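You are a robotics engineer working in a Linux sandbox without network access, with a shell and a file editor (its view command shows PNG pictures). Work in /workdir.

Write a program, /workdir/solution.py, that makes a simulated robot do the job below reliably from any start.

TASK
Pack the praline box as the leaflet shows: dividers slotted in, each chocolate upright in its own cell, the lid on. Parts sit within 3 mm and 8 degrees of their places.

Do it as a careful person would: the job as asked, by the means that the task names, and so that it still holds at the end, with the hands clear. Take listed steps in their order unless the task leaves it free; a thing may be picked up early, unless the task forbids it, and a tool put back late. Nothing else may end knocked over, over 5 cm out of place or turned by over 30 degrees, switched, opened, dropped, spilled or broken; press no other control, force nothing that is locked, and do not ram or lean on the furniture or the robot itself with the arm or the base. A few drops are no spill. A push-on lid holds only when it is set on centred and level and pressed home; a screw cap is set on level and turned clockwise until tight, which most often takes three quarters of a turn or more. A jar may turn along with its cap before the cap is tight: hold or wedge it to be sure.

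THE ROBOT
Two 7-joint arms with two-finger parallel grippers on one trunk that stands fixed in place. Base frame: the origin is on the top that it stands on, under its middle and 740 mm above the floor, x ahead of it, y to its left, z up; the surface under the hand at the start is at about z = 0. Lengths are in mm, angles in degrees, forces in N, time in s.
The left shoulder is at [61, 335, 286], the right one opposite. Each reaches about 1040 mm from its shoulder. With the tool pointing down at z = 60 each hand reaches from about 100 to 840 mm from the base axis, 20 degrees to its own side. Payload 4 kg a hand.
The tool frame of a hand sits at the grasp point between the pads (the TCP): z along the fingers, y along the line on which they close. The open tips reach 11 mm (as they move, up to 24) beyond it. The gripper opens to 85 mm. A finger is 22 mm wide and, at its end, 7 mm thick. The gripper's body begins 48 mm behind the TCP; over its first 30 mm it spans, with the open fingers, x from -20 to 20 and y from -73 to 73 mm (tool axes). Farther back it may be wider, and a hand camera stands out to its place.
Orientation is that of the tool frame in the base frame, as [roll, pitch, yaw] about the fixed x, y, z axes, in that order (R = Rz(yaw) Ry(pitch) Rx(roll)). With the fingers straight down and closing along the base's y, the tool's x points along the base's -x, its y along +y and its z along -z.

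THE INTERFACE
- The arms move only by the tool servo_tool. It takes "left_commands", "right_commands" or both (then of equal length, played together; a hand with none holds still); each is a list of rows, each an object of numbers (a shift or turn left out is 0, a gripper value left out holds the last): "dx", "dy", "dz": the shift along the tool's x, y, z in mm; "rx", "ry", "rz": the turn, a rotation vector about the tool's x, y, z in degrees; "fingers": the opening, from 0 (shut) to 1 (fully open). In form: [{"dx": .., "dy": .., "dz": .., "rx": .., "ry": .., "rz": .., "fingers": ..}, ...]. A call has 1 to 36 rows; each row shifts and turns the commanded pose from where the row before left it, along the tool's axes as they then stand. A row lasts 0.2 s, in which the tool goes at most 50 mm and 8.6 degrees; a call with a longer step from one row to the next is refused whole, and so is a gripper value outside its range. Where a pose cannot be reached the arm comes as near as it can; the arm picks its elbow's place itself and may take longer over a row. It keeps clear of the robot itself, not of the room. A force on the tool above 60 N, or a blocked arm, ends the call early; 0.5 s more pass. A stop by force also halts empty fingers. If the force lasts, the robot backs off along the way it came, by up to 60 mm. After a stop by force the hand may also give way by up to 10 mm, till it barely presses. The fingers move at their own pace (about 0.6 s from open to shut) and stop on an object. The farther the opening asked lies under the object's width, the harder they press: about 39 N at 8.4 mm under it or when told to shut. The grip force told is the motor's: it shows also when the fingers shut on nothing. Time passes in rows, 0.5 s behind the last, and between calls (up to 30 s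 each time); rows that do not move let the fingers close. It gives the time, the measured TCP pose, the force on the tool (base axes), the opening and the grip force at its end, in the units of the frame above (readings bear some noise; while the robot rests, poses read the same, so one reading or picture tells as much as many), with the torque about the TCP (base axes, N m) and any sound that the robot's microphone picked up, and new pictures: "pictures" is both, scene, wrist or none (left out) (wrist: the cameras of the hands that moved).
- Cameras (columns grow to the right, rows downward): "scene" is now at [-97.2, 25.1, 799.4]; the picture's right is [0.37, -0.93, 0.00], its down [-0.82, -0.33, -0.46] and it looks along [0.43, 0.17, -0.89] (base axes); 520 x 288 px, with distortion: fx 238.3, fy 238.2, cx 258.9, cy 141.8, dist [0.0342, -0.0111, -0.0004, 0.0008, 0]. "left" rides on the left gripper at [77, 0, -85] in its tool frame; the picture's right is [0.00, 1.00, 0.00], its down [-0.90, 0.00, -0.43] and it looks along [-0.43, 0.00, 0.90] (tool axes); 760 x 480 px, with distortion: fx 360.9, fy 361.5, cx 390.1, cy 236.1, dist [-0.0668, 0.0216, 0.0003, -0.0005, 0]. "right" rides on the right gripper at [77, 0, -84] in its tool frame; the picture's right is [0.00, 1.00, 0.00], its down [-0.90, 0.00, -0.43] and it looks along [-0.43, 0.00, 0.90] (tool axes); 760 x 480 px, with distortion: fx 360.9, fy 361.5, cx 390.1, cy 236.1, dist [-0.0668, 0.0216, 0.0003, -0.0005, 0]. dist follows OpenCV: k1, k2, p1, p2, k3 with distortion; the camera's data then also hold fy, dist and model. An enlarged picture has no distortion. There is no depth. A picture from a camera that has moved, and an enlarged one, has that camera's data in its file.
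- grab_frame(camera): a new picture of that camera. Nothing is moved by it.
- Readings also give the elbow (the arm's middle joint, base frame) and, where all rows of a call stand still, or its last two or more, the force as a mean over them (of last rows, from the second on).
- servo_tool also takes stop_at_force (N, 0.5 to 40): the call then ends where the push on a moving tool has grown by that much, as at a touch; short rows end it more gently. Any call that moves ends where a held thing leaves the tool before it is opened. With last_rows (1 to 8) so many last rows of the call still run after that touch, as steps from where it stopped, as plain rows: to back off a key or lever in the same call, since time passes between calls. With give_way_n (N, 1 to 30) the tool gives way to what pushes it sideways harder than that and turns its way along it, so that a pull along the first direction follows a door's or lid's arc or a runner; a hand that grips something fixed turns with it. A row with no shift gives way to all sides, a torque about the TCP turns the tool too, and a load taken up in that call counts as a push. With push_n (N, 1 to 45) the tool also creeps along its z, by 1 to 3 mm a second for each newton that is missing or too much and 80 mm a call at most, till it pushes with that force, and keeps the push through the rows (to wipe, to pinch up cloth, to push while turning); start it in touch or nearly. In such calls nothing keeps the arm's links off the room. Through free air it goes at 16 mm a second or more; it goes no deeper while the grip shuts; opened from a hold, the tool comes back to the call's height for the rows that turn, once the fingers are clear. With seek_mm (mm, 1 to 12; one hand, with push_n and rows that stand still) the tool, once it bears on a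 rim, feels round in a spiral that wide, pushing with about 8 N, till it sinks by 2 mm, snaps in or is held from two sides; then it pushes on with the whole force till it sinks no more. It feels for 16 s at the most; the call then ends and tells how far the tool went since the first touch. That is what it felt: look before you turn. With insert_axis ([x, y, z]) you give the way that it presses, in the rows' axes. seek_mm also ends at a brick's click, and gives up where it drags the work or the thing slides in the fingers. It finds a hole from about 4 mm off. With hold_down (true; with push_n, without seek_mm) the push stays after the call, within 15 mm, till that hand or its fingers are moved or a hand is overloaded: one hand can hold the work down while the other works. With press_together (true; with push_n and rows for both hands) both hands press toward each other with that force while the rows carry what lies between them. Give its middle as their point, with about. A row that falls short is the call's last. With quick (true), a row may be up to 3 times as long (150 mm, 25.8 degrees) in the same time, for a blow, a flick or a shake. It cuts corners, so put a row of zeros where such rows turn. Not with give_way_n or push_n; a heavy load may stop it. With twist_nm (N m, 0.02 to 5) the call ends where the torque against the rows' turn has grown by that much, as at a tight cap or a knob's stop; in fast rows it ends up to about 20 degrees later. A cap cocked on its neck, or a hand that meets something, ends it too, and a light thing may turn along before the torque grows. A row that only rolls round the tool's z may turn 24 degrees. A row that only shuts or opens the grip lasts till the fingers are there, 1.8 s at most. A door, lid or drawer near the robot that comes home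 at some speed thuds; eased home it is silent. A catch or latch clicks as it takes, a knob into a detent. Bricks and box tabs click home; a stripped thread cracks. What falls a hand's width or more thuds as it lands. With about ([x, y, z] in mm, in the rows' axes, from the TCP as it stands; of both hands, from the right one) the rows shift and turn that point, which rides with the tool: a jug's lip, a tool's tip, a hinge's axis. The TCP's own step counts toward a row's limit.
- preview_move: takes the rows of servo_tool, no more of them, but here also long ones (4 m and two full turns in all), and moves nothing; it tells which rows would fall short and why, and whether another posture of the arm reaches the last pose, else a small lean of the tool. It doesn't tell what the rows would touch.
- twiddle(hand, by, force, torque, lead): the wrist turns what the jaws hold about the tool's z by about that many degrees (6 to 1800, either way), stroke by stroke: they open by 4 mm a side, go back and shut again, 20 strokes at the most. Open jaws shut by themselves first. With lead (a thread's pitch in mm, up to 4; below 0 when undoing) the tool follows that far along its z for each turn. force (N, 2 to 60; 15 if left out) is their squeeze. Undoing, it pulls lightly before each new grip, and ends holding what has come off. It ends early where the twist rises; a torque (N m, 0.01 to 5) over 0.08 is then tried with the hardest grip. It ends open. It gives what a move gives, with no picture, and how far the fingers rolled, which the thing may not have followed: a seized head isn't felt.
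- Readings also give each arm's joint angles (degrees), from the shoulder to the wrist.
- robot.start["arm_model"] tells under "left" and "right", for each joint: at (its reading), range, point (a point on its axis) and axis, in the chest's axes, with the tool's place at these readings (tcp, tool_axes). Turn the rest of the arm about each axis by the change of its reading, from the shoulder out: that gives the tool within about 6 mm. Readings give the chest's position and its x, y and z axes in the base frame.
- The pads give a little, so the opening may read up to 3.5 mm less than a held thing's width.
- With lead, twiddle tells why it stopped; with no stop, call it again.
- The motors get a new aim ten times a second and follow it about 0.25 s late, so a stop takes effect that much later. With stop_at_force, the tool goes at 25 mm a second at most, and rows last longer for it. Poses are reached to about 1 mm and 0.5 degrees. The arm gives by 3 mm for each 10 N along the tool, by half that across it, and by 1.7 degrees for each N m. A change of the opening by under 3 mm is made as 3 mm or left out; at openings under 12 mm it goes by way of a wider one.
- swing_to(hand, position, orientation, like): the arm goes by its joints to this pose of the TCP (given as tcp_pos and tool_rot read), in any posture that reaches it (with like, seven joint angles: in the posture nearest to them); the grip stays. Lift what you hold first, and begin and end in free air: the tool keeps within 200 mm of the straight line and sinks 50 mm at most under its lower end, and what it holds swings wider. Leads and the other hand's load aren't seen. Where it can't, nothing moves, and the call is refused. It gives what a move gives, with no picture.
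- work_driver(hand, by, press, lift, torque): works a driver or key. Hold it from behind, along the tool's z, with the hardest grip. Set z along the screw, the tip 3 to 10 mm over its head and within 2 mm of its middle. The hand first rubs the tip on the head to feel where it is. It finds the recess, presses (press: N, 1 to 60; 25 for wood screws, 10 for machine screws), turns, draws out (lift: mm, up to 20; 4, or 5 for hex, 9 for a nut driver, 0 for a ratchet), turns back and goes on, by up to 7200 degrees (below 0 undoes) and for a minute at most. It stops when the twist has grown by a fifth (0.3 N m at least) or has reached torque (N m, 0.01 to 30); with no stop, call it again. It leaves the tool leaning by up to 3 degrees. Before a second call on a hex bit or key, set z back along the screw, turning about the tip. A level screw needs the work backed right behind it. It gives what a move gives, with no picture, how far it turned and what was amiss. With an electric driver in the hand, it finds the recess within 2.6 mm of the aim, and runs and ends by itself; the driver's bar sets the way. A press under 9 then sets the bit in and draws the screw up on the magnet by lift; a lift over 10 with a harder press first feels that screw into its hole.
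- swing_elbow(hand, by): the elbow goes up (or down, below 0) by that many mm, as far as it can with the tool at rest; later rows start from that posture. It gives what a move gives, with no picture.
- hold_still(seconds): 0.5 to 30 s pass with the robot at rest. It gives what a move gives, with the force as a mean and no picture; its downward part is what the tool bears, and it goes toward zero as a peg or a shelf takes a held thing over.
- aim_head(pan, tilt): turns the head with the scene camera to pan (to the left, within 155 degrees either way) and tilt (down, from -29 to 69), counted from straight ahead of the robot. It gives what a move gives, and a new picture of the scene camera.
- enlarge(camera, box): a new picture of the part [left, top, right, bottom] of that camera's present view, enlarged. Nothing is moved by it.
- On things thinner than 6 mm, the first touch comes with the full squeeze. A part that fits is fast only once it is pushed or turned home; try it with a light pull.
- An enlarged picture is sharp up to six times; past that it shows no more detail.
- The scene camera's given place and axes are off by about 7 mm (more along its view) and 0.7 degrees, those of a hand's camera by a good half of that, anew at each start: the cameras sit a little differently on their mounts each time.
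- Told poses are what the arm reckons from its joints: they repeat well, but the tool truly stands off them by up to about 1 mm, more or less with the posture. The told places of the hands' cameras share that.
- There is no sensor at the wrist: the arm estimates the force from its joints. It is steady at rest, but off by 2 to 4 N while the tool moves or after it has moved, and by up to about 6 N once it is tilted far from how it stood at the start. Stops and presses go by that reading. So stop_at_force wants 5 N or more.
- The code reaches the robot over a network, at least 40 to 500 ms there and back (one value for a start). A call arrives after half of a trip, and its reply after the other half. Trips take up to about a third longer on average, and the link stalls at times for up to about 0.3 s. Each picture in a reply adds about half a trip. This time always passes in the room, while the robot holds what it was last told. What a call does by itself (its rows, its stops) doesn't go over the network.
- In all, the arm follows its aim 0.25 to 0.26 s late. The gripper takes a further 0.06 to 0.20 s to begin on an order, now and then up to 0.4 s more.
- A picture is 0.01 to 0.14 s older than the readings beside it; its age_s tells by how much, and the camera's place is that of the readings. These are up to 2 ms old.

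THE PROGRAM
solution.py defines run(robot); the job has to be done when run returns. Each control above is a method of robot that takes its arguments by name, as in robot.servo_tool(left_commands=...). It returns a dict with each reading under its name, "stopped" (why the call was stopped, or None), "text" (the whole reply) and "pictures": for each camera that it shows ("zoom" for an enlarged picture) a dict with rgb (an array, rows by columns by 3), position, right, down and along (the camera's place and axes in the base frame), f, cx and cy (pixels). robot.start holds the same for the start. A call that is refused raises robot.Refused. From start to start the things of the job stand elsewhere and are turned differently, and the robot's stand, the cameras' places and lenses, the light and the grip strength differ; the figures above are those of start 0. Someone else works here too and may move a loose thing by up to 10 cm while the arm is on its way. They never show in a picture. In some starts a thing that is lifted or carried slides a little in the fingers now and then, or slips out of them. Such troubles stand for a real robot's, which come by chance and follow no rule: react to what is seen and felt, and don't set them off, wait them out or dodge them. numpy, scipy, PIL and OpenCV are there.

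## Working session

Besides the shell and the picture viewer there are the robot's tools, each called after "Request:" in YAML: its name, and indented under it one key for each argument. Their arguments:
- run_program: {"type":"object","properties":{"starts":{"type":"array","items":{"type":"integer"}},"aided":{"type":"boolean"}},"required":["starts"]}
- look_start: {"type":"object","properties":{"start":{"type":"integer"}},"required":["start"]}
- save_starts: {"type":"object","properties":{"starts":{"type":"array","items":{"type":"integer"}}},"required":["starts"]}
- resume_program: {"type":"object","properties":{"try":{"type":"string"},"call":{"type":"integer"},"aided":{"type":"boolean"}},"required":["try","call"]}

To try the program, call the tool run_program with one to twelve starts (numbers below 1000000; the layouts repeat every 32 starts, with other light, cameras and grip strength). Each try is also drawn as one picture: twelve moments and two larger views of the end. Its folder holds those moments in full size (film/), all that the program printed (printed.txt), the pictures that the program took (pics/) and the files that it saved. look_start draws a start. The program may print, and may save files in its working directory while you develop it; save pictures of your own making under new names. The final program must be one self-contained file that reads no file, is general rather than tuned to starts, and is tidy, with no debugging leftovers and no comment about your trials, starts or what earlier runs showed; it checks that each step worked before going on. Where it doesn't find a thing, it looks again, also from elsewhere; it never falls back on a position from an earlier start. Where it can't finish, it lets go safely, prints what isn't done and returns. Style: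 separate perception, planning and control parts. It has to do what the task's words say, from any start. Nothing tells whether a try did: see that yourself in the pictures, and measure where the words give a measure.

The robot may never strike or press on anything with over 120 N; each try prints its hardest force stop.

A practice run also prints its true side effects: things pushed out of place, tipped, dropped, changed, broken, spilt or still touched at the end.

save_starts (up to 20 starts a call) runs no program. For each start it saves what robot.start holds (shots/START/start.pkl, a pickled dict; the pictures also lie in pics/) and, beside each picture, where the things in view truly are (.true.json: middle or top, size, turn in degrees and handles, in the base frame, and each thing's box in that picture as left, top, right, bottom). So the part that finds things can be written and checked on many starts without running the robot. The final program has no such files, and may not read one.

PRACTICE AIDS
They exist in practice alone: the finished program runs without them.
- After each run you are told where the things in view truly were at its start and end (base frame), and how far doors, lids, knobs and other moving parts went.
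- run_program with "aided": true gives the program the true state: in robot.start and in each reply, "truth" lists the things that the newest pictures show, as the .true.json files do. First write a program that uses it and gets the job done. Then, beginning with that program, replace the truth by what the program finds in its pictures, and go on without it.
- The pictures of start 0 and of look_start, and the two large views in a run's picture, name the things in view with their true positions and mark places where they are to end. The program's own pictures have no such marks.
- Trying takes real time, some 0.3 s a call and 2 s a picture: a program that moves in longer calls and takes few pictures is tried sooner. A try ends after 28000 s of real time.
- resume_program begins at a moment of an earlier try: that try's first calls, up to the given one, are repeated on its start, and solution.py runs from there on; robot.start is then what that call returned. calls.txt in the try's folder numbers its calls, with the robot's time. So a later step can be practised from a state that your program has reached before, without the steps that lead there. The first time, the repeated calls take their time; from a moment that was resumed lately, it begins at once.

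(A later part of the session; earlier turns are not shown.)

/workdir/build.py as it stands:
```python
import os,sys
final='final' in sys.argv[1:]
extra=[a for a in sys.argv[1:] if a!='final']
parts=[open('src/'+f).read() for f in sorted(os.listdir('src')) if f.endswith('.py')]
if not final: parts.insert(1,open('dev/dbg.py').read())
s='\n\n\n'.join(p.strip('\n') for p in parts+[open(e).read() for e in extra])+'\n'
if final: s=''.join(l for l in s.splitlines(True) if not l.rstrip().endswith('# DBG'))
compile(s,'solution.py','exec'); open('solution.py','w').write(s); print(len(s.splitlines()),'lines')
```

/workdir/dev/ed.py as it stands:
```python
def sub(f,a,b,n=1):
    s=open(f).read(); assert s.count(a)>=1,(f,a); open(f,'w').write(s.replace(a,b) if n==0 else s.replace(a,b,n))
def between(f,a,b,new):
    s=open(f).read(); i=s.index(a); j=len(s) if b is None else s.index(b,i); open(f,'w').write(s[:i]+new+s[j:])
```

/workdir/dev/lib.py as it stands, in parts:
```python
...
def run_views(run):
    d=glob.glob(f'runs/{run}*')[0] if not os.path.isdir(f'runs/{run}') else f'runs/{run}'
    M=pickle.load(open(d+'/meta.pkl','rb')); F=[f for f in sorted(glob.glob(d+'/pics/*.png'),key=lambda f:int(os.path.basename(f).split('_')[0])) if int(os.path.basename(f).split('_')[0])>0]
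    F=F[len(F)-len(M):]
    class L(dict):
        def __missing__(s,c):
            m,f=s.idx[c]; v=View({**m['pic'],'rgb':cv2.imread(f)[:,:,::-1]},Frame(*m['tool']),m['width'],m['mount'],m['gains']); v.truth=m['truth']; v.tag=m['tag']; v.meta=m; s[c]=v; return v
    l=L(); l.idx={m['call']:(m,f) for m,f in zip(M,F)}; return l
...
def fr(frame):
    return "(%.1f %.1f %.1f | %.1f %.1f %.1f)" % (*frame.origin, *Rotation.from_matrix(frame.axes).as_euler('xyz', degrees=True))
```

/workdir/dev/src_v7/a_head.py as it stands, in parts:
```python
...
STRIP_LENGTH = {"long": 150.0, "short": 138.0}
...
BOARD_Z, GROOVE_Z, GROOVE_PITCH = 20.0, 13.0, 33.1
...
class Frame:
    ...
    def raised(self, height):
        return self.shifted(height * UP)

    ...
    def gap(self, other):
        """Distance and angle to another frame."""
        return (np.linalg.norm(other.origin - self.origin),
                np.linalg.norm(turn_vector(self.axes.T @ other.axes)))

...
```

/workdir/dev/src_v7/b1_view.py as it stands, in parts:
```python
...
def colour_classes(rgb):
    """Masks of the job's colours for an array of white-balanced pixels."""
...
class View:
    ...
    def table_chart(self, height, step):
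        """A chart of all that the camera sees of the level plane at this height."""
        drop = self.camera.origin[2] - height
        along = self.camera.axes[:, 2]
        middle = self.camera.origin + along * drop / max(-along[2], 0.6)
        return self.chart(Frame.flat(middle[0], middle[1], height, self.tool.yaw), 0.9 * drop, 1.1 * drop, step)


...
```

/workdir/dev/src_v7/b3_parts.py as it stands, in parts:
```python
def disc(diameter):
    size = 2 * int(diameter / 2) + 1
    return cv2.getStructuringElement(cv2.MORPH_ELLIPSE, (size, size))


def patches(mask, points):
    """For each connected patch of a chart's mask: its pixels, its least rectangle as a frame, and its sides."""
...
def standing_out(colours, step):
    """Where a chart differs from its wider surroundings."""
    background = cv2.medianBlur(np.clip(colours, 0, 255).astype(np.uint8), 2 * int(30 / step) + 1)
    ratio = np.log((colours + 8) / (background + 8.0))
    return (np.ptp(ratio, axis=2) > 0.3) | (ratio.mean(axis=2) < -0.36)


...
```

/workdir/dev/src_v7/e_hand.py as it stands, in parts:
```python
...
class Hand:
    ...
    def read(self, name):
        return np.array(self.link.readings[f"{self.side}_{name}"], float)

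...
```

```bash
cd /workdir && cat src/b3_parts.py src/b4_sight.py
```

```text
def disc(diameter):
    size = 2 * int(diameter / 2) + 1
    return cv2.getStructuringElement(cv2.MORPH_ELLIPSE, (size, size))


def patches(mask, points):
    """For each connected patch of a chart's mask: its pixels, its least rectangle as a frame, and its sides."""
    count, labels, stats, _ = cv2.connectedComponentsWithStats(mask.astype(np.uint8))
    for label in range(1, count):
        if stats[label, cv2.CC_STAT_AREA] < 40:
            continue
        inside = labels == label
        (x, y), (length, width), yaw = cv2.minAreaRect(points[inside][:, :2].astype(np.float32))
        if width > length:
            length, width, yaw = width, length, yaw + 90
        yield inside, Frame.flat(x, y, 0.0, wrap(yaw, 180)), length, width


def standing_out(colours, step):
    """Where a chart differs from its wider surroundings."""
    background = cv2.medianBlur(np.clip(colours, 0, 255).astype(np.uint8), 2 * int(30 / step) + 1)
    ratio = np.log((colours + 8) / (background + 8.0))
    return (np.ptp(ratio, axis=2) > 0.3) | (ratio.mean(axis=2) < -0.36)


def dark_lines(colours, step):
    """Where a chart has thin lines darker than both their sides."""
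    grey = cv2.GaussianBlur(colours.mean(axis=2), (0, 0), 0.4 / step)
    return grey < 0.87 * cv2.morphologyEx(grey, cv2.MORPH_CLOSE, disc(4.5 / step))


def teal_squares(view, height, thinnest=0.0):
    """Rough frames of teal things as large as the box, each with the teal share of its middle."""
    step = 1.5
    points, colours, seen = view.table_chart(height, step)
    teal = colour_classes(colours)["teal"] & seen
    solid = cv2.morphologyEx(teal.astype(np.uint8), cv2.MORPH_OPEN, disc(thinnest / step))
    for _, frame, length, width in patches(cv2.morphologyEx(solid, cv2.MORPH_CLOSE, disc(23 / step)), points):
        if 125 < width and length < 205:
            middle = np.abs(frame.into(points)[..., :2]).max(axis=2) < 55
            yield frame, teal[middle].mean()


def find_box(view, walls=4):
    """The open box, if the picture shows so many of its walls."""
    def support(box):
        return sorted(match_walls(view, box, 2.5, [(axis, sign)]).support(box)
                      for axis in (0, 1) for sign in (1, -1))[4 - walls]

    fits = [fit_box(view, frame.nudged([0, 0, 0, 0, 0, quarter]), (20, 8, 4, 2.5), LEVEL_AT_ANY_HEIGHT, 0.02)[0]
            for frame, teal in teal_squares(view, RIM_Z - 8) if teal < 0.25 for quarter in (0, 90)]
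    box = max(fits, key=support, default=None)
    if box is not None and support(box) > 0.5 and abs(box.origin[2]) < 30:
        return Frame.flat(*box.origin[:2], 0.0, wrap(box.yaw, 180))
    return None


def lid_edges(view, lid):
    """The lid's outline, and the borders of the ribbons where the bow does not hide them."""
    camera, lines = lid.into(view.camera.origin), []
    for axis in (0, 1):
        for sign in (1, -1):
            normal, tangent = sign * np.eye(3)[axis], np.eye(3)[1 - axis]
            height = 0.0 if camera @ normal > LID_HALF[axis] else LID_HEIGHT
            for side in (tangent, -tangent):
                edge = normal * LID_HALF[axis] + height * UP
                lines.append((edge + 14 * side, edge + (LID_HALF[1 - axis] - 5) * side, normal))
                border = normal * RIBBON_WIDTH / 2 + LID_HEIGHT * UP
                lines.append((border + BOW_REACH[1 - axis] * side, border + (LID_HALF[1 - axis] - 4) * side, -normal))
    return Edges.along(lines, 4.0)


def match_lid(view, lid, reach):
    return EdgeMatch(view, lid, lid_edges(view, lid), reach, REDDER, leaves_teal, bias=0.2)


def fit_lid(view, guess, reaches=(14, 6, 2.5), freedoms=LEVEL):
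    return fit_frame(guess, lambda lid, reach: [match_lid(view, lid, reach)], reaches, freedoms)


def fit_loose_lid(view, guess, reaches=(24, 10, 4, 2.5)):
    """The lid at any height, and level unless the picture shows a clear tilt."""
    level, support = fit_lid(view, guess, reaches, LEVEL_AT_ANY_HEIGHT)
    tilted, tilted_support = fit_lid(view, level, (6, 4, 2.5), FREE)
    return (tilted, tilted_support) if level.gap(tilted)[1] > 2.5 and tilted_support > support else (level, support)


def fit_held_lid(view, guess):
    """The lid in the fingers, where it may have slid down or tilted."""
    guesses = [guess.raised(-slide) for slide in np.arange(-4, 17, 1.5)]
    guesses.sort(key=lambda lid: -match_lid(view, lid, 4).support(lid, 3.0))
    return max((fit_loose_lid(view, lid, (6, 4, 2.5)) for lid in guesses[:3]), key=lambda fit: fit[1])


def lid_corners(lid):
    return lid.out([[*((LID_HALF + 1) * (x, y)), z] for x in (-1, 1) for y in (-1, 1) for z in (0, LID_HEIGHT)])


def find_lid(view):
    """The lid with its open side down."""
    fits = [fit_loose_lid(view, frame.nudged([0, 0, BOARD_Z, 0, 0, quarter]))
            for frame, teal in teal_squares(view, BOARD_Z + LID_HEIGHT - 4, 20.0) if teal > 0.4 for quarter in (0, 90)]
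    lid, support = max(fits, key=lambda fit: fit[1], default=(None, 0))
    return lid if support > 0.55 and -20 < lid.origin[2] < RIM_Z + 20 else None


def leaves_warm(before, after):
    return before[..., 0] > 1.25 * before[..., 2] + 6


def strip_edges(view, strip, kind, sunk):
    """A strip's sides and its two ends; its lowest millimetres may be sunk out of sight."""
    camera = strip.into(view.camera.origin)
    half = np.array([STRIP_LENGTH[kind], STRIP_THICKNESS]) / 2
    lines = []
    for axis, span in ((1, half[0] - 3), (0, 0.3)):
        for sign in (1, -1):
            normal, tangent = sign * np.eye(3)[axis], np.eye(3)[1 - axis]
            middle = normal * half[axis] + (sunk if camera @ normal > half[axis] else STRIP_HEIGHT) * UP
            lines.append((middle - span * tangent, middle + span * tangent, normal))
    return Edges.along(lines[:2], 3.0), Edges.along(lines[2:3], 0.3), Edges.along(lines[3:], 0.3)


def end_shifts(view, strip, ends, reach, mix, plausible):
    """How far along its length each end of a strip lies from the model's, where the picture shows it."""
    shifts = []
    for edges in ends:
        match = EdgeMatch(view, strip, edges, reach, mix, plausible)
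        here, ahead = match.misfit(strip), match.misfit(strip.nudged([1, 0, 0, 0, 0, 0]))
        shifts.append(float(np.median(here / (here - ahead))) if match.found.mean() > 0.7 else None)
    return shifts


def fit_standing_strip(view, guess, kind):
    """A strip in its groove, found by its colour; or None."""
    def edges(strip):
        return strip_edges(view, strip, kind, BOARD_Z - GROOVE_Z)

    def sides(strip, reach):
        return [EdgeMatch(view, strip, edges(strip)[0], reach, BLUE_OVER_RED, leaves_warm)]

    strip, _ = fit_frame(guess, sides, (20, 6, 4), (1, 5))
    shifts = [shift for shift in end_shifts(view, strip, edges(strip)[1:], 32, BLUE_OVER_RED, leaves_warm)
              if shift is not None]
    if not shifts or np.ptp(shifts) > 5:
        return None
    strip = strip.nudged([np.mean(shifts), 0, 0, 0, 0, 0])
    return strip if sides(strip, 4)[0].support(strip, 2.0) > 0.6 else None


def fit_held_strip(view, guess, kind):
    """A strip in the fingers, seen edge on and fitted sideways only; or None."""
    def sides(strip, reach):
        return [EdgeMatch(view, strip, strip_edges(view, strip, kind, 0.0)[0], reach, BLUE + BLUE_OVER_RED, leaves_warm)]

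    strip, support = fit_frame(guess, sides, (8, 3, 2.5), (1, 5))
    return strip if support > 0.35 else None


def fit_held_ends(view, strip, kind):
    """The held strip, moved along itself as its nearer end shows, and lowered if both ends show that it has slid."""
    camera = strip.into(view.camera.origin)
    slopes = (np.array([0.5, -0.5]) * STRIP_LENGTH[kind] - camera[0]) / (camera[2] - STRIP_HEIGHT)
    shifts = end_shifts(view, strip, strip_edges(view, strip, kind, 0.0)[1:], 24, BLUE + BLUE_OVER_RED, leaves_warm)
    (near_slope, near), (far_slope, far) = sorted(zip(slopes, shifts), key=lambda end: abs(end[0]))
    DBG.say("   ends", near, far)  # DBG
    if near is None:
        return strip
    lift = 0.0 if far is None else (far - near) / (far_slope - near_slope)
    lift = lift if lift < -1.5 else 0.0
    return strip.nudged([near - lift * near_slope, 0, lift, 0, 0, 0])


def find_strips(view):
    """Kind, rough frame and apparent width of each strip that lies whole in the picture."""
    step = 1.0
    points, colours, seen = view.table_chart(BOARD_Z + 6, step)
    classes = colour_classes(colours)
    marked = (standing_out(colours, step) | classes["gold"]) & seen & ~classes["teal"]
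    cut_off = cv2.dilate((~seen).astype(np.uint8), disc(5)) > 0
    found = []
    for inside, frame, length, width in patches(cv2.morphologyEx(marked.astype(np.uint8), cv2.MORPH_CLOSE, disc(9)), points):
        red, green, blue = colours[inside].T
        warm = red - blue > 0.15 * red + 3
        kind = "long" if np.sum((green - blue)[warm]) > 0.5 * np.sum((red - blue)[warm]) else "short"
        vivid = classes["gold" if kind == "long" else "brown"][inside].sum() > 0.25 * warm.sum()
        if (warm.sum() * step ** 2 > 200 and -6 < length - STRIP_LENGTH[kind] < 18 and width < (28 if vivid else 10)
                and not cut_off[inside].any()):
            found.append((kind, frame.raised(GROOVE_Z), width))
    return found


def praline_edges(view, praline, kind):
    sight = np.array([0, 0, 11.0]) - praline.into(view.camera.origin)
    sight /= np.linalg.norm(sight)
    first = np.cross(sight, np.eye(3)[np.argmin(np.abs(sight))])
    first /= np.linalg.norm(first)
    angles = np.radians(np.arange(0, 360, 7.5))[:, None]
    outward = np.cos(angles) * first + np.sin(angles) * np.cross(sight, first)
    level = np.linalg.norm(outward[:, :2], axis=1, keepdims=True) + 1e-9
    profile = np.array(PROFILES[kind])
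    radius, height = profile[np.argmax(level * profile[:, 0] + outward[:, 2:] * profile[:, 1], axis=1)].T
    return Edges(np.c_[outward[:, :2] / level * radius[:, None], height], np.cross(sight, outward), outward)


def snap_praline(view, guess, kind, radius, shaded=False):
    """The place near the guess where the cup's dark rim stands out most from the ground; in shade, the cap too."""
    edges = praline_edges(view, guess, kind)
    pixels = view.project(guess.out(edges.points))
    outward = view.project(guess.out(edges.points + edges.outward)) - pixels
    normals = outward / np.linalg.norm(outward, axis=1, keepdims=True)
    steps = np.linspace(-radius, radius, 33)
    shifts = np.array([(x, y, 0.0) for x in steps for y in steps])
    middle = guess.out(11 * UP)
    moved = pixels + (view.project(middle + shifts) - view.project(middle))[:, None]
    cap, rim, ground = (np.log(view.sample(moved + way)[0] + 8) for way in (-3 * outward, -0.8 * normals, 1.6 * normals))
    contrast = np.clip((ground - rim)[..., 2], 0, 0.3) + shaded * np.clip(np.abs(cap - ground).max(axis=2), 0, 0.3)
    return guess.shifted(shifts[np.argmax(np.sum(contrast * view.sample(moved)[1], axis=1))])


def along_stripes(view, truffle):
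    """A truffle's frame, turned the short way till its x runs along the stripes on its cap."""
    x, y = np.meshgrid(*[np.arange(-10, 10.1, 0.25)] * 2, indexing="ij")
    radius = np.hypot(x, y)
    cap = truffle.out(np.stack([x, y, np.interp(radius, *np.array(DOME[::-1]).T)], -1))
    grey = np.log(view.sample(view.project(cap))[0].mean(axis=2) + 8)
    rise_x, rise_y = np.gradient(cv2.GaussianBlur(cv2.morphologyEx(grey, cv2.MORPH_BLACKHAT, disc(13)), (0, 0), 2))
    doubled = -np.sum((rise_x + 1j * rise_y)[radius < 6.5] ** 2)
    return truffle.nudged([0, 0, 0, 0, 0, np.angle(doubled, deg=True) / 2])


def fit_praline(view, guess, kind, radius, shaded=False):
    def match(praline, reach):
        return [EdgeMatch(view, praline, praline_edges(view, praline, kind), reach, BLUE)]

    praline, support = fit_frame(snap_praline(view, guess, kind, radius, shaded), match, (2.5, 2.0), (0, 1))
    return along_stripes(view, praline) if kind == STRIPED else praline, support


def praline_kind(view, praline):
    """What the colours in the middle of a praline say that it is."""
    points, colours, seen = view.chart(praline.raised(19), 24, 24, 0.5)
    radius = np.linalg.norm(points - praline.raised(19).origin, axis=2)
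    inside, around = radius < 11, (radius > 20) & (radius < 24)
    if seen[inside].mean() < 0.9:
        return None
    classes = colour_classes(colours)
    share = {name: mask[inside].mean() for name, mask in classes.items()}
    if classes["teal"][around].mean() > 0.35:
        return None
    for kind, colour in (("cherry", "red"), ("pistachio", "green"), ("foil", "gold")):
        if share[colour] > 0.3:
            return kind
    if 0.04 < share["nut"] < 0.45 and share["cream"] < 0.3:
        return "hazelnut"
    stripes = dark_lines(colours, 0.5)[radius < 7].mean()
    return "white" if share["cream"] > 0.35 and stripes > 0.08 else None


def is_bare(view, cell):
    """Whether the plain floor shows in the middle of a cell."""
    _, colours, seen = view.chart(cell, 11, 11, 0.5)
    grey = cv2.GaussianBlur(colours.mean(axis=2), (0, 0), 1.0)
    return bool(seen.all() and np.abs(cv2.Laplacian(grey, cv2.CV_32F, ksize=5)).max() < 4 * grey.mean())


def find_pralines(view, height=TRAY_Z):
    """Kind, frame and support of each praline in the picture, taken to stand at this height."""
    step = 1.0
    points, colours, seen = view.table_chart(height + 15, step)
    marked = (standing_out(colours, step) | dark_lines(colours, step)) & seen
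    marked = cv2.morphologyEx(marked.astype(np.uint8), cv2.MORPH_CLOSE, disc(11))
    ring = disc(57).astype(np.float32) - np.pad(disc(45), 6)
    score = (cv2.filter2D(marked.astype(np.float32), -1, disc(27) / disc(27).sum())
             - cv2.filter2D(marked.astype(np.float32), -1, ring / ring.sum()))
    found = []
    for _ in range(24):
        peak = np.unravel_index(np.argmax(score), score.shape)
        if score[peak] < 0.3:
            break
        cv2.circle(score, (int(peak[1]), int(peak[0])), int(26 / step), 0, -1)
        praline = snap_praline(view, Frame([*points[peak][:2], height]), "cherry", 5.0)
        kind = praline_kind(view, praline)
        if kind:
            praline, support = fit_praline(view, praline, kind, 3.0)
            if support > 0.45:
                found.append((kind, praline, support))
    return found


def refit(view, guess, kind):
    """A part that stands about where it is guessed, measured from close by; or None."""
    if kind in STRIP_LENGTH:
        return fit_standing_strip(view, guess, kind)
    if kind == "lid":
        lid, support = fit_loose_lid(view, guess)
        return lid if support > 0.6 else None
    praline, support = fit_praline(view, guess, kind, 12.0)
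    praline = min(turns([praline], PRALINE_TURN), key=lambda turned: turned.gap(guess)[1])
    return praline if support > 0.5 and praline_kind(view, praline) == kind else None


class Sightings:
    """The loose parts as last seen: kind, frame and how steeply the camera looked at them."""

    def __init__(self):
        self.parts = []

    def of(self, kind):
        return [frame for name, frame, _ in self.parts if name == kind]

    def forget(self, frame, within=14):
        self.parts = [part for part in self.parts if np.linalg.norm(part[1].origin - frame.origin) > within]

    def update(self, view, box):
        def steepness(frame):
            sight = view.camera.origin - frame.origin
            return sight[2] / np.linalg.norm(sight)

        def in_plain_view(kind, frame):
            reach = 20 if kind in PROFILES else 85
            points = frame.out([[reach * x, (reach if kind == "lid" else 20) * y, 18] for x in (-1, 0, 1) for y in (-1, 1)])
            return steepness(frame) > 0.85 and view.sample(view.project(points)[None])[1].all()

        lid = find_lid(view)
        seen = [(kind, frame) for kind, frame, _ in find_strips(view) + find_pralines(view)]
        seen = [(kind, frame) for kind, frame in seen if steepness(frame) > 0.7 and on_table(frame)
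                and not any(covers(square, frame) for square in (box, lid) if square is not None)]
        kept = [part for part in self.parts if not in_plain_view(*part[:2])]
        if lid is not None:
            kept = [part for part in kept if part[0] != "lid"] + [("lid", lid, steepness(lid))]
        for kind, frame in seen:
            same = [part for part in kept if part[0] == kind and np.linalg.norm(part[1].origin - frame.origin) < 18]
            if all(steepness(frame) > steep - 0.05 for _, _, steep in same):
                kept = [part for part in kept if part not in same] + [(kind, frame, steepness(frame))]
        self.parts = kept


def on_table(frame):
    return -20 < frame.origin[0] < 580 and abs(frame.origin[1]) < 830


def covers(square, frame):
    """Whether a frame lies within the box or the lid."""
    return bool(np.all(np.abs(square.into(frame.origin)[:2]) < LID_HALF + 3))
```

```bash
cd /workdir && cat dev/x26.py dev/t58.py dev/lib.py; ls v | head -30
```

```text
BASE = {'chest position': [0.0, -0.0, 285.8], 'chest axes': [[1.0, -0.0002, 0.0], [0.0002, 1.0, 0.0], [0.0, 0.0, 1.0]], 'arm_model': {'left': {'point': [[60.0, 330.0, -128.3]]}, 'right': {'point': [[60.0, -330.0, -128.3]]}}}


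def run(robot):
    robot.start.update(BASE)
    p = Packer(robot)
    p.get_ready()
    p.locate("short")
    p.sightings.parts = [("lid", Frame.flat(405.6, 83.5, 20, 6), 0.98)] + [part for part in p.sightings.parts if part[0] != "lid"]
    p.seated = [("long", slot_frame("long", 1)), ("long", slot_frame("long", -1)), ("short", slot_frame("short", 1))]
    print(p.attempt("short", p.place_strip, "short", -1))
exec(open('dev/lib.py').read())
V=run_views('074_start233')
ims=[]
for c in V.idx:
    v=V[c]; t=[t for t in v.truth if 'short' in t['name'] and t['centre'][2]<25]
    if not t: continue
    f=Frame.flat(*t[0]['centre'],t[0]['yaw']); sight=v.camera.origin-f.origin
    if sight[2]/np.linalg.norm(sight)<0.7 or not v.sample(v.project(f.out([[x,0,9] for x in (-75,0,75)]))[None])[1].all(): continue
    step=1.0
    points, colours, seen = v.table_chart(BOARD_Z + 6, step)
    classes = colour_classes(colours)
    marked = (standing_out(colours, step) | classes["gold"]) & seen & ~classes["teal"]
    i,j=np.unravel_index(np.argmin(np.linalg.norm(points-f.origin,axis=2)),seen.shape)
    crop=lambda a: np.pad(a,[(110,110),(110,110)]+[(0,0)]*(a.ndim-2))[i:i+220,j:j+220]
    ims+=[crop(colours),crop(np.dstack([marked*255.,classes['brown']*255.,cv2.morphologyEx(marked.astype(np.uint8), cv2.MORPH_CLOSE, disc(9))*255.]))]
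    print(c,v.camera.origin.round(),[(k,fr(g)) for k,g,w in find_strips(v)])
sheet(ims[:12],6,1.0,'v/a.png')
exec(open('dev/ds.py').read())
import os
class DBG:
    say=staticmethod(lambda *a: print(*[np.round(x,2) if isinstance(x,float) else x for x in a]))
for f in sorted(os.listdir('src')):
    if f[0] in 'abc': exec(open(f'src/{f}').read())
CAL=pickle.load(open('dev/cal.pkl','rb'))
def views(st,tags=None):
    D,T=dataset(st)
    for d in D:
        if tags is None or d['tag'] in tags:
            v=View(d['pic'],Frame(*d['tool']),d['width'],*CAL[st,d['side']]); v.truth=d['truth']; v.tag=d['tag']; v.st=st; yield v
exec(open('src/d_plan.py').read())
def run_views(run):
    d=glob.glob(f'runs/{run}*')[0] if not os.path.isdir(f'runs/{run}') else f'runs/{run}'
    M=pickle.load(open(d+'/meta.pkl','rb')); F=[f for f in sorted(glob.glob(d+'/pics/*.png'),key=lambda f:int(os.path.basename(f).split('_')[0])) if int(os.path.basename(f).split('_')[0])>0]
    F=F[len(F)-len(M):]
    class L(dict):
        def __missing__(s,c):
            m,f=s.idx[c]; v=View({**m['pic'],'rgb':cv2.imread(f)[:,:,::-1]},Frame(*m['tool']),m['width'],m['mount'],m['gains']); v.truth=m['truth']; v.tag=m['tag']; v.meta=m; s[c]=v; return v
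    l=L(); l.idx={m['call']:(m,f) for m,f in zip(M,F)}; return l
def true_frame(v,name,near=None,dz=0):
    c=[t for t in v.truth if name in t['name']]; near=v.tool.tips if near is None else near
    t=min(c,key=lambda t:np.linalg.norm(t['centre']-near)); return Frame.flat(*t['centre'],t['yaw']).raised(dz)
def draw(v,frame,matches,im=None):
    im=v.rgb.clip(0,255).astype(np.uint8).copy() if im is None else im
    for m in matches:
        for q,p,ok in zip(v.project(frame.out(m.points)),m.pixels,m.found):
            if np.abs(q).max()>2000: continue
            cv2.circle(im,tuple(int(round(a)) for a in q),0,(0,80,255),-1)
            if ok: cv2.circle(im,tuple(int(round(a)) for a in p),0,(255,0,0),-1)
    return im
def fr(frame):
    return "(%.1f %.1f %.1f | %.1f %.1f %.1f)" % (*frame.origin, *Rotation.from_matrix(frame.axes).as_euler('xyz', degrees=True))
a.png
b.png
c.png
```

View /workdir/v/a.png

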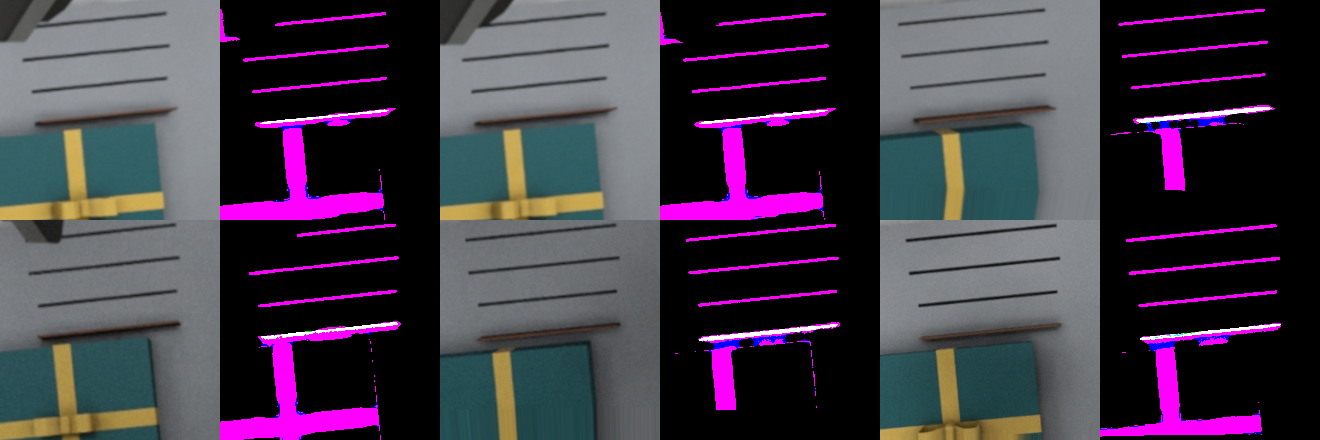

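```bash
cd /workdir && cat dev/ds.py; ls runs/*/meta.pkl | while read f; do d=$(dirname $f); echo -n "$d:$(ls $d/pics 2>/dev/null | wc -l) "; done; echo; ls shots 2>/dev/null | head -40; sed -n 1,169p src/b1_view.py
```

```text
import pickle,glob,numpy as np,cv2
np.set_printoptions(suppress=True,precision=2,linewidth=200)
def dataset(st):
    return pickle.load(open(glob.glob(f'runs/013_start{st}/data.pkl')[0],'rb'))
STARTS=[1,2,9,16,25,27]
def sheet(ims,cols,scale,out='v/a.png'):
    ims=[cv2.resize(np.ascontiguousarray(np.clip(i,0,255).astype(np.uint8)),None,fx=scale,fy=scale,interpolation=cv2.INTER_AREA if scale<1 else cv2.INTER_LINEAR) for i in ims]
    ims=[i if i.ndim==3 else np.dstack([i]*3) for i in ims]
    h=max(i.shape[0] for i in ims); w=max(i.shape[1] for i in ims); rows=-(-len(ims)//cols)
    S=np.zeros((rows*h,cols*w,3),np.uint8)
    for k,i in enumerate(ims): S[k//cols*h:k//cols*h+i.shape[0],k%cols*w:k%cols*w+i.shape[1]]=i
    cv2.imwrite(out,S[:,:,::-1])
runs/014_start1:0 runs/014_start18:0 runs/014_start7:0 runs/015_start1:0 runs/015_start18:0 runs/015_start2:0 runs/015_start7:0 runs/016_start10:0 runs/016_start11:0 runs/016_start13:0 runs/016_start14:0 runs/016_start15:0 runs/016_start16:0 runs/016_start3:0 runs/016_start5:0 runs/016_start6:0 runs/016_start8:0 runs/017_start15:0 runs/018_start15:0 runs/019_start15:0 runs/020_start15:0 runs/021_start38:0 runs/021_start39:0 runs/021_start40:0 runs/021_start41:0 runs/021_start42:0 runs/021_start43:0 runs/021_start44:0 runs/021_start45:0 runs/021_start46:0 runs/021_start47:0 runs/021_start6:0 runs/021_start7:0 runs/022_start15:0 runs/023_start100:0 runs/023_start101:0 runs/023_start102:0 runs/023_start103:0 runs/023_start104:0 runs/023_start105:0 runs/023_start106:0 runs/023_start107:0 runs/023_start108:0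 runs/023_start109:0 runs/023_start110:0 runs/023_start111:0 runs/025_start112:0 runs/025_start113:0 runs/025_start114:0 runs/025_start115:0 runs/025_start116:0 runs/025_start117:0 runs/025_start118:0 runs/025_start119:0 runs/025_start120:0 runs/025_start121:0 runs/026_start128:0 runs/026_start129:0 runs/026_start130:0 runs/026_start131:0 runs/026_start138:0 runs/026_start140:0 runs/026_start144:0 runs/026_start145:0 runs/026_start146:0 runs/026_start147:0 runs/026_start148:0 runs/026_start159:0 runs/028_start131:0 runs/028_start138:0 runs/028_start150:0 runs/028_start151:0 runs/028_start152:0 runs/028_start153:0 runs/029_start138:0 runs/029_start151:0 runs/029_start152:0 runs/029_start154:0 runs/029_start155:0 runs/029_start156:0 runs/029_start157:0 runs/029_start158:0 runs/030_start163:0 runs/030_start170:0 runs/030_start180:0 runs/030_start181:0 runs/030_start182:0 runs/030_start183:0 runs/030_start184:0 runs/030_start185:0 runs/030_start186:0 runs/030_start187:0 runs/030_start188:0 runs/030_start191:0 runs/031_start151:0 runs/031_start155:0 runs/031_start160:0 runs/031_start166:0 runs/031_start169:0 runs/031_start181:0 runs/031_start182:0 runs/031_start188:0 runs/036_start151:0 runs/036_start155:0 runs/036_start160:0 runs/036_start166:0 runs/036_start169:0 runs/036_start181:0 runs/036_start182:0 runs/036_start188:0 runs/037_start155:0 runs/037_start160:0 runs/037_start166:0 runs/037_start169:0 runs/037_start181:0 runs/037_start182:0 runs/038_start160:0 runs/038_start169:0 runs/038_start182:0 runs/039_start160:0 runs/039_start169:0 runs/039_start181:0 runs/039_start182:0 runs/053_start160:0 runs/053_start169:0 runs/053_start182:0 runs/054_start160:0 runs/054_start163:0 runs/054_start166:0 runs/054_start169:0 runs/054_start170:0 runs/054_start182:0 runs/056_start213:0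 runs/057_start159:0 runs/057_start213:0 runs/071_start218:262 runs/071_start225:250 runs/073_start233:330 runs/074_start233:64 
0
1
10
11
12
13
14
15
16
17
18
19
2
20
21
22
23
24
25
26
27
28
29
3
30
31
4
5
6
7
8
9
# ==============================================================================================================
# Perception
# ==============================================================================================================

def white_gains(rgb):
    """Channel gains that turn the table grey."""
    pixels = rgb.reshape(-1, 3)[::7].astype(float)
    pixels = pixels[pixels.max(axis=1) < 250]
    pixels = pixels[pixels[:, 2] >= np.percentile(pixels[:, 2], 65)]
    return np.median(pixels[:, 1:2] / np.maximum(pixels, 1), axis=0)


def colour_classes(rgb):
    """Masks of the job's colours for an array of white-balanced pixels."""
    hsv = cv2.cvtColor(rgb.reshape(-1, 1, 3).astype(np.float32) + 4, cv2.COLOR_RGB2HSV).reshape(rgb.shape)
    hue, saturation, value = wrap(hsv[..., 0] - 150) + 150, hsv[..., 1], hsv[..., 2]
    return {
        "teal": (hue > 150) & (hue < 205) & (saturation > 0.24) & (value > 18),
        "gold": (hue > 38) & (hue < 60) & (saturation > 0.42) & (value > 40),
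        "nut": (hue > 24) & (hue < 36) & (saturation > 0.45) & (value > 70),
        "brown": (hue > 6) & (hue < 27) & (saturation > 0.25) & (value > 25),
        "red": (hue > -12) & (hue <= 6) & (saturation > 0.5) & (value > 45),
        "green": (hue > 70) & (hue < 105) & (saturation > 0.3) & (value > 45),
        "cream": (hue > 25) & (hue < 65) & (saturation > 0.06) & (saturation < 0.3) & (value > 80),
    }


class View:
    """A hand camera's picture, with the mapping between its pixels and the base frame."""

    def __init__(self, picture, tool, opening, mount, gains):
        self.rgb = (picture["rgb"] * gains).astype(np.float32)
        self.focal = np.array([picture["f"], picture.get("fy", picture["f"])])
        self.centre = np.array([picture["cx"], picture["cy"]])
        self.distortion = np.array(picture.get("dist", np.zeros(5)), float)
        axes = np.array([picture["right"], picture["down"], picture["along"]], float).T
        self.told = Frame(picture["position"], Rotation.from_matrix(axes).as_matrix())
        self.camera = self.told.nudged(mount)
        self.tool = tool
        self.free = np.ones(self.rgb.shape[:2], np.uint8)
        self.hide_fingers(opening)

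    def project(self, points):
        local = self.camera.into(points)
        depth = np.maximum(local[..., 2], 1.0)
        x, y = np.clip(local[..., 0] / depth, -2, 2), np.clip(local[..., 1] / depth, -2, 2)
        k1, k2, p1, p2, k3 = self.distortion
        r2 = x * x + y * y
        limited = np.minimum(r2, 2.0)
        radial = 1 + limited * (k1 + limited * (k2 + limited * k3))
        return np.stack([x * radial + 2 * p1 * x * y + p2 * (r2 + 2 * x * x),
                         y * radial + p1 * (r2 + 2 * y * y) + 2 * p2 * x * y], -1) * self.focal + self.centre

    def hide_fingers(self, opening):
        inner, tip = opening / 2 - 0.5, 24.5 - 13 * (opening / FULL_OPENING) ** 2.4
        parts = [[(11.5, inner, tip), (11.5, inner + 9, tip), (7, inner + 17, tip - 5),
                  (11.5, inner, tip - 39), (14, inner + 18, tip - 39)],
                 [(15, inner + 6, tip - 36), (15, inner + 31, tip - 36), (14, 6, -50), (21, 75, -50)],
                 [(14, 0, -50), (21, 75, -43), (30, 0, -70), (30, 75, -70)]]
        for part in parts:
            for side in (1, -1):
                self.hide(self.tool.out(np.vstack([np.array(part) * [flip, side, 1] for flip in (1, -1)])))

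    def hide(self, corners):
        """Leave out of the picture what a convex body with these corners covers."""
        cv2.fillConvexPoly(self.free, cv2.convexHull(self.project(corners).astype(np.int32)), 0)

    def sample(self, pixels):
        """Colours at a two-dimensional array of pixels, and which of them the camera sees."""
        u, v = pixels[..., 0].astype(np.float32), pixels[..., 1].astype(np.float32)
        return (cv2.remap(self.rgb, u, v, cv2.INTER_LINEAR, borderMode=cv2.BORDER_REPLICATE),
                cv2.remap(self.free, u, v, cv2.INTER_NEAREST) > 0)

    def chart(self, frame, half_x, half_y, step):
        """The frame's plane as seen from above: its points, their colours and which are in view."""
        x, y = np.meshgrid(np.arange(-half_x, half_x + 1e-6, step), np.arange(-half_y, half_y + 1e-6, step),
                           indexing="ij")
        points = frame.out(np.stack([x, y, np.zeros_like(x)], -1))
        return (points, *self.sample(self.project(points)))

    def expose_for(self, frame):
        """Brighten the picture as far as the spot round this frame lies in shade."""
        brightest = np.percentile(self.chart(frame, 20, 20, 0.5)[1].max(axis=2), 90)
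        self.rgb *= np.clip(150 / max(brightest, 1.0), 1, 3)

    def table_chart(self, height, step):
        """A chart of all that the camera sees of the level plane at this height."""
        drop = self.camera.origin[2] - height
        along = self.camera.axes[:, 2]
        middle = self.camera.origin + along * drop / max(-along[2], 0.6)
        return self.chart(Frame.flat(middle[0], middle[1], height, self.tool.yaw), 0.9 * drop, 1.1 * drop, step)


class Edges:
    """Points of a model's outline, each with the way out of the part, in the model's frame."""

    def __init__(self, points, tangents, outward):
        self.points, self.tangents, self.outward = (np.array(a, float) for a in (points, tangents, outward))

    @staticmethod
    def along(lines, spacing):
        """From straight lines, each given as start, end and outward direction."""
        rows = []
        for start, end, outward in lines:
            start, span = np.array(start, float), np.subtract(end, start)
            length = np.linalg.norm(span)
            rows += [(start + share * span, span / length, outward)
                     for share in np.linspace(0, 1, int(length / spacing) + 2)]
        return Edges(*zip(*rows))


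class EdgeMatch:
    """Where a picture shows a model's edges: a rise of a mix of the colour channels on the way out of the part."""

    def __init__(self, view, frame, edges, reach, mix, plausible=None, bias=0.0):
        self.view, self.points = view, edges.points
        pixels = view.project(frame.out(edges.points))
        tangents = view.project(frame.out(edges.points + 0.5 * edges.tangents)) - pixels
        tangents /= np.linalg.norm(tangents, axis=1, keepdims=True) + 1e-9
        normals = tangents[:, ::-1] * [-1, 1]
        outward = view.project(frame.out(edges.points + 0.5 * edges.outward)) - pixels
        self.normals = normals * np.sign(np.sum(outward * normals, axis=1, keepdims=True))
        offsets = np.arange(-reach - 3, reach + 3.01, 0.5)
        lines = pixels[:, None] + self.normals[:, None] * offsets[None, :, None]
        colours = np.mean([view.sample(lines + side * tangents[:, None])[0] for side in (-1.5, -0.5, 0.5, 1.5)], axis=0)
        free = view.sample(lines)[1]
        rise = gaussian_filter1d(colours @ mix, 1.4, axis=1, order=1)
        peak = (rise >= np.roll(rise, 1, axis=1)) & (rise >= np.roll(rise, -1, axis=1))
        usable = peak & np.roll(free, 3, axis=1) & np.roll(free, -3, axis=1)
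        if plausible:
            usable &= plausible(np.roll(colours, 4, axis=1), np.roll(colours, -4, axis=1))
        score = rise * usable * (np.abs(offsets) <= reach)
        rows, best = np.arange(len(pixels)), np.clip(score.argmax(axis=1), 1, len(offsets) - 2)
        low, mid, high = (rise[rows, best + k] for k in (-1, 0, 1))
        offset = offsets[best] + 0.25 * (low - high) / np.minimum(low - 2 * mid + high, -1e-6) - bias
        self.pixels = pixels + self.normals * offset[:, None]
        self.visible = free[:, len(offsets) // 2]
        self.found = score[rows, best] > 2.0

    def misfit(self, frame):
        """Pixels by which each found edge point lies off the model at this frame."""
        error = np.sum((self.view.project(frame.out(self.points)) - self.pixels) * self.normals, axis=1)
        return error[self.found]

    def support(self, frame, tolerance=1.2):
        """The share of the visible outline that the picture bears out."""
        return np.sum(np.abs(self.misfit(frame)) < tolerance) / max(self.visible.sum(), 0.4 * len(self.visible))


REDDER, BLUE, BLUE_OVER_RED = np.array([[1.0, -0.25, -0.25], [0, 0, 1.0], [-1.0, 0, 1.0]])
LEVEL, LEVEL_AT_ANY_HEIGHT, UNROLLED, FREE = (0, 1, 5), (0, 1, 2, 5), (0, 1, 2, 4, 5), (0, 1, 2, 3, 4, 5)


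def fit_frame(frame, match_at, reaches, freedoms=LEVEL, stiffness=0.02):
    """Move a frame along the given freedoms till its model's edges lie on the picture's; also gives the support."""
    basis = np.eye(6)[list(freedoms)]
    for reach in reaches:
        matches = match_at(frame, reach)

        def misfit(change):
            moved = frame.nudged(change @ basis)
            return np.concatenate([match.misfit(moved) for match in matches] + [stiffness * change])

        change = least_squares(misfit, np.zeros(len(basis)), loss="soft_l1" if reach > 3 else "cauchy",
                               f_scale=0.5, max_nfev=25).x
        frame = frame.nudged(change @ basis)
    return frame, min(match.support(frame) for match in matches)
```

```bash
cd /workdir && cp -r src dev/src_v8 && cat > dev/t59.py <<'EOF'
exec(open('dev/lib.py').read())
old=find_strips
def new(view):
    step = 1.0
    points, colours, seen = view.table_chart(BOARD_Z + 6, step)
    classes = colour_classes(colours)
    teal = cv2.morphologyEx(classes["teal"].astype(np.uint8), cv2.MORPH_OPEN, disc(7))
    with_ribbons = cv2.dilate(cv2.morphologyEx(teal, cv2.MORPH_CLOSE, disc(25)), disc(5)) > 0
    marked = (standing_out(colours, step) | classes["gold"]) & seen & ~classes["teal"] & ~with_ribbons
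    cut_off = cv2.dilate((~seen).astype(np.uint8), disc(5)) > 0
    found = []
    for inside, frame, length, width in patches(cv2.morphologyEx(marked.astype(np.uint8), cv2.MORPH_CLOSE, disc(9)), points):
        red, green, blue = colours[inside].T
        warm = red - blue > 0.15 * red + 3
        kind = "long" if np.sum((green - blue)[warm]) > 0.5 * np.sum((red - blue)[warm]) else "short"
        vivid = classes["gold" if kind == "long" else "brown"][inside].sum() > 0.25 * warm.sum()
        if (warm.sum() * step ** 2 > 200 and -6 < length - STRIP_LENGTH[kind] < 18 and width < (28 if vivid else 10)
                and not cut_off[inside].any()):
            found.append((kind, frame.raised(GROOVE_Z), width))
    return found
for run in ['074_start233','073_start233','071_start218','071_start225']:
    V=run_views(run); no=nn=0
    for c in V.idx:
        v=V[c]
        if v.camera.origin[2]<200: continue
        a,b=old(v),new(v); no+=len(a); nn+=len(b)
        if len(a)!=len(b) or any(x[1].gap(y[1])[0]>1.5 for x,y in zip(a,b)):
            print(run,c,v.camera.origin.round(),'old',[(k,fr(g)) for k,g,w in a],'new',[(k,fr(g),round(w)) for k,g,w in b])
        del V[c]
    print(run,no,nn)
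EOF
python3 dev/t59.py; grep -n "find_strips\b" -r src; ls shots/0 shots/0/pics
```

```text
074_start233 16 [ 221. -190.  433.] old [] new [('short', '(315.2 66.5 13.0 | 0.0 0.0 -83.8)', 21)]
074_start233 28 [219. 190. 434.] old [] new [('short', '(313.5 71.9 13.0 | 0.0 0.0 -83.7)', 22)]
074_start233 38 [300.  90. 303.] old [] new [('short', '(313.2 73.1 13.0 | 0.0 0.0 -84.1)', 20)]
074_start233 68 [301. -89. 302.] old [] new [('short', '(315.9 68.6 13.0 | 0.0 0.0 -84.1)', 20)]
074_start233 0 4
073_start233 52 [ 455. -211.  230.] old [] new [('long', '(347.3 -214.7 13.0 | 0.0 0.0 -89.9)', 20)]
073_start233 54 [ 328. -248.  241.] old [] new [('long', '(350.6 -212.8 13.0 | 0.0 0.0 89.9)', 9)]
073_start233 9 11
071_start218 61 [241. 182. 221.] old [] new [('long', '(350.4 182.2 13.0 | 0.0 0.0 -89.5)', 17)]
071_start218 64 [454. 181. 221.] old [] new [('long', '(348.0 182.5 13.0 | 0.0 0.0 89.8)', 21)]
071_start218 9 11
071_start225 68 [276. 121. 205.] old [] new [('long', '(298.4 244.7 13.0 | 0.0 0.0 89.6)', 16)]
071_start225 93 [319. 341. 235.] old [] new [('long', '(260.1 226.8 13.0 | 0.0 0.0 89.6)', 25)]
071_start225 123 [278. 240. 224.] old [] new [('long', '(300.4 235.4 13.0 | 0.0 0.0 87.4)', 24)]
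071_start225 127 [270. 236. 224.] old [] new [('long', '(300.4 234.6 13.0 | 0.0 0.0 87.8)', 19)]
071_start225 153 [373. 233. 213.] old [] new [('long', '(300.3 232.5 13.0 | 0.0 0.0 89.7)', 20)]
071_start225 4 9
src/b4_sight.py:36:        seen = [(kind, frame) for kind, frame, _ in find_strips(view) + find_pralines(view)]
src/b3_parts.py:174:def find_strips(view):
shots/0:
pics
start.pkl

shots/0/pics:
000_left.json
000_left.png
000_left.true.json
000_right.json
000_right.png
000_right.true.json
000_scene.json
000_scene.png
000_scene.true.json
```

```bash
cd /workdir && python3 - <<'EOF'
exec(open('dev/ed.py').read())
sub('src/b3_parts.py','''def find_strips(view):
''','''def with_ribbons(teal, step):
    """A chart's teal areas together with the ribbons that run across them."""
    solid = cv2.morphologyEx(teal.astype(np.uint8), cv2.MORPH_OPEN, disc(7 / step))
    return teal | (cv2.dilate(cv2.morphologyEx(solid, cv2.MORPH_CLOSE, disc(25 / step)), disc(5 / step)) > 0)


def find_strips(view):
''',1)
sub('src/b3_parts.py','''& seen & ~classes["teal"]
    cut_off''','''& seen & ~with_ribbons(classes["teal"], step)
    cut_off''',1)
EOF
python3 build.py dev/x26.py && grep -n "with_ribbons" solution.py
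```

```text
2242 lines
615:def with_ribbons(teal, step):
626:    marked = (standing_out(colours, step) | classes["gold"]) & seen & ~with_ribbons(classes["teal"], step)
```

Request:
resume_program:
  try: "072_start233"
  call: 148
  aided: true

```text
start 233: the program ran to its end; ended at 492 s after 133 calls; force stops 0; side effects: none; picture: runs/075_start233/film.png
truly, at the start (base frame, mm): long divider strip middle [206.0, 61.0, 22.0], turned -84.0 degrees; long divider strip middle [238.0, 65.0, 22.0], turned -84.0 degrees; short divider strip middle [271.0, 68.0, 22.0], turned -84.0 degrees; short divider strip middle [304.0, 72.0, 22.0], turned -84.0 degrees; ribboned lid middle [406.0, 83.0, 38.0], turned -84.0 degrees; cherry bonbon middle [239.0, -475.0, 16.0], turned -83.0 degrees; pistachio praline middle [260.0, -634.0, 16.0], turned -43.0 degrees; white truffle middle [250.0, -555.0, 16.0], turned -3.0 degrees; hazelnut praline middle [329.0, -544.0, 16.0], turned 37.0 degrees; foil bonbon middle [339.0, -624.0, 16.0], turned 77.0 degrees; hazelnut praline middle [319.0, -465.0, 16.0], turned 117.0 degrees; white truffle middle [180.0, -564.0, 16.0], turned 157.0 degrees; pistachio praline middle [191.0, -643.0, 16.0], turned -163.0 degrees; cherry bonbon middle [170.0, -484.0, 16.0], turned -123.0 degrees; praline leaflet middle [622.0, -214.0, 133.0], turned -88.0 degrees; praline tray middle [270.0, -552.0, 6.0], turned -83.0 degrees
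truly, at the end (base frame, mm): long divider strip middle [348.0, -215.0, 31.0], turned 90.0 degrees; long divider strip middle [303.0, -215.0, 31.0], turned 90.0 degrees; short divider strip middle [326.0, -192.0, 31.0], turned 0.0 degrees; short divider strip middle [326.0, -239.0, 31.0], turned -180.0 degrees; ribboned lid middle [413.0, 39.0, 38.0], turned -84.0 degrees; cherry bonbon middle [239.0, -475.0, 16.0], turned -83.0 degrees; white truffle middle [250.0, -555.0, 16.0], turned -3.0 degrees; hazelnut praline middle [329.0, -544.0, 16.0], turned 37.0 degrees; hazelnut praline middle [319.0, -465.0, 16.0], turned 117.0 degrees; praline box middle [326.0, -215.0, 34.0], turned -90.0 degrees; packing jig middle [325.0, -215.0, 13.0], turned -90.0 degrees; praline tray middle [270.0, -552.0, 6.0], turned -83.0 degrees; praline leaflet middle [622.0, -214.0, 133.0], turned -88.0 degrees; divider board middle [338.0, 76.0, 10.0], turned -84.0 degrees; fountain column middle [215.0, 985.0, 105.0], turned -90.0 degrees; fountain parts board middle [120.0, 940.0, 10.0], turned -90.0 degrees
short: the fingers met something
True
```

```bash
cd /workdir && python3 build.py final && cp solution.py dev/final_v5.py && rm -rf dev/src_v8 && cp -r src dev/src_v8 && md5sum solution.py && grep -c DBG solution.py; python3 -m pyflakes solution.py 2>&1 | head
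```

```text
2114 lines
732f9f6dc27abda93ae647a671cfda7f  solution.py
0
python3.13: No module named pyflakes
```

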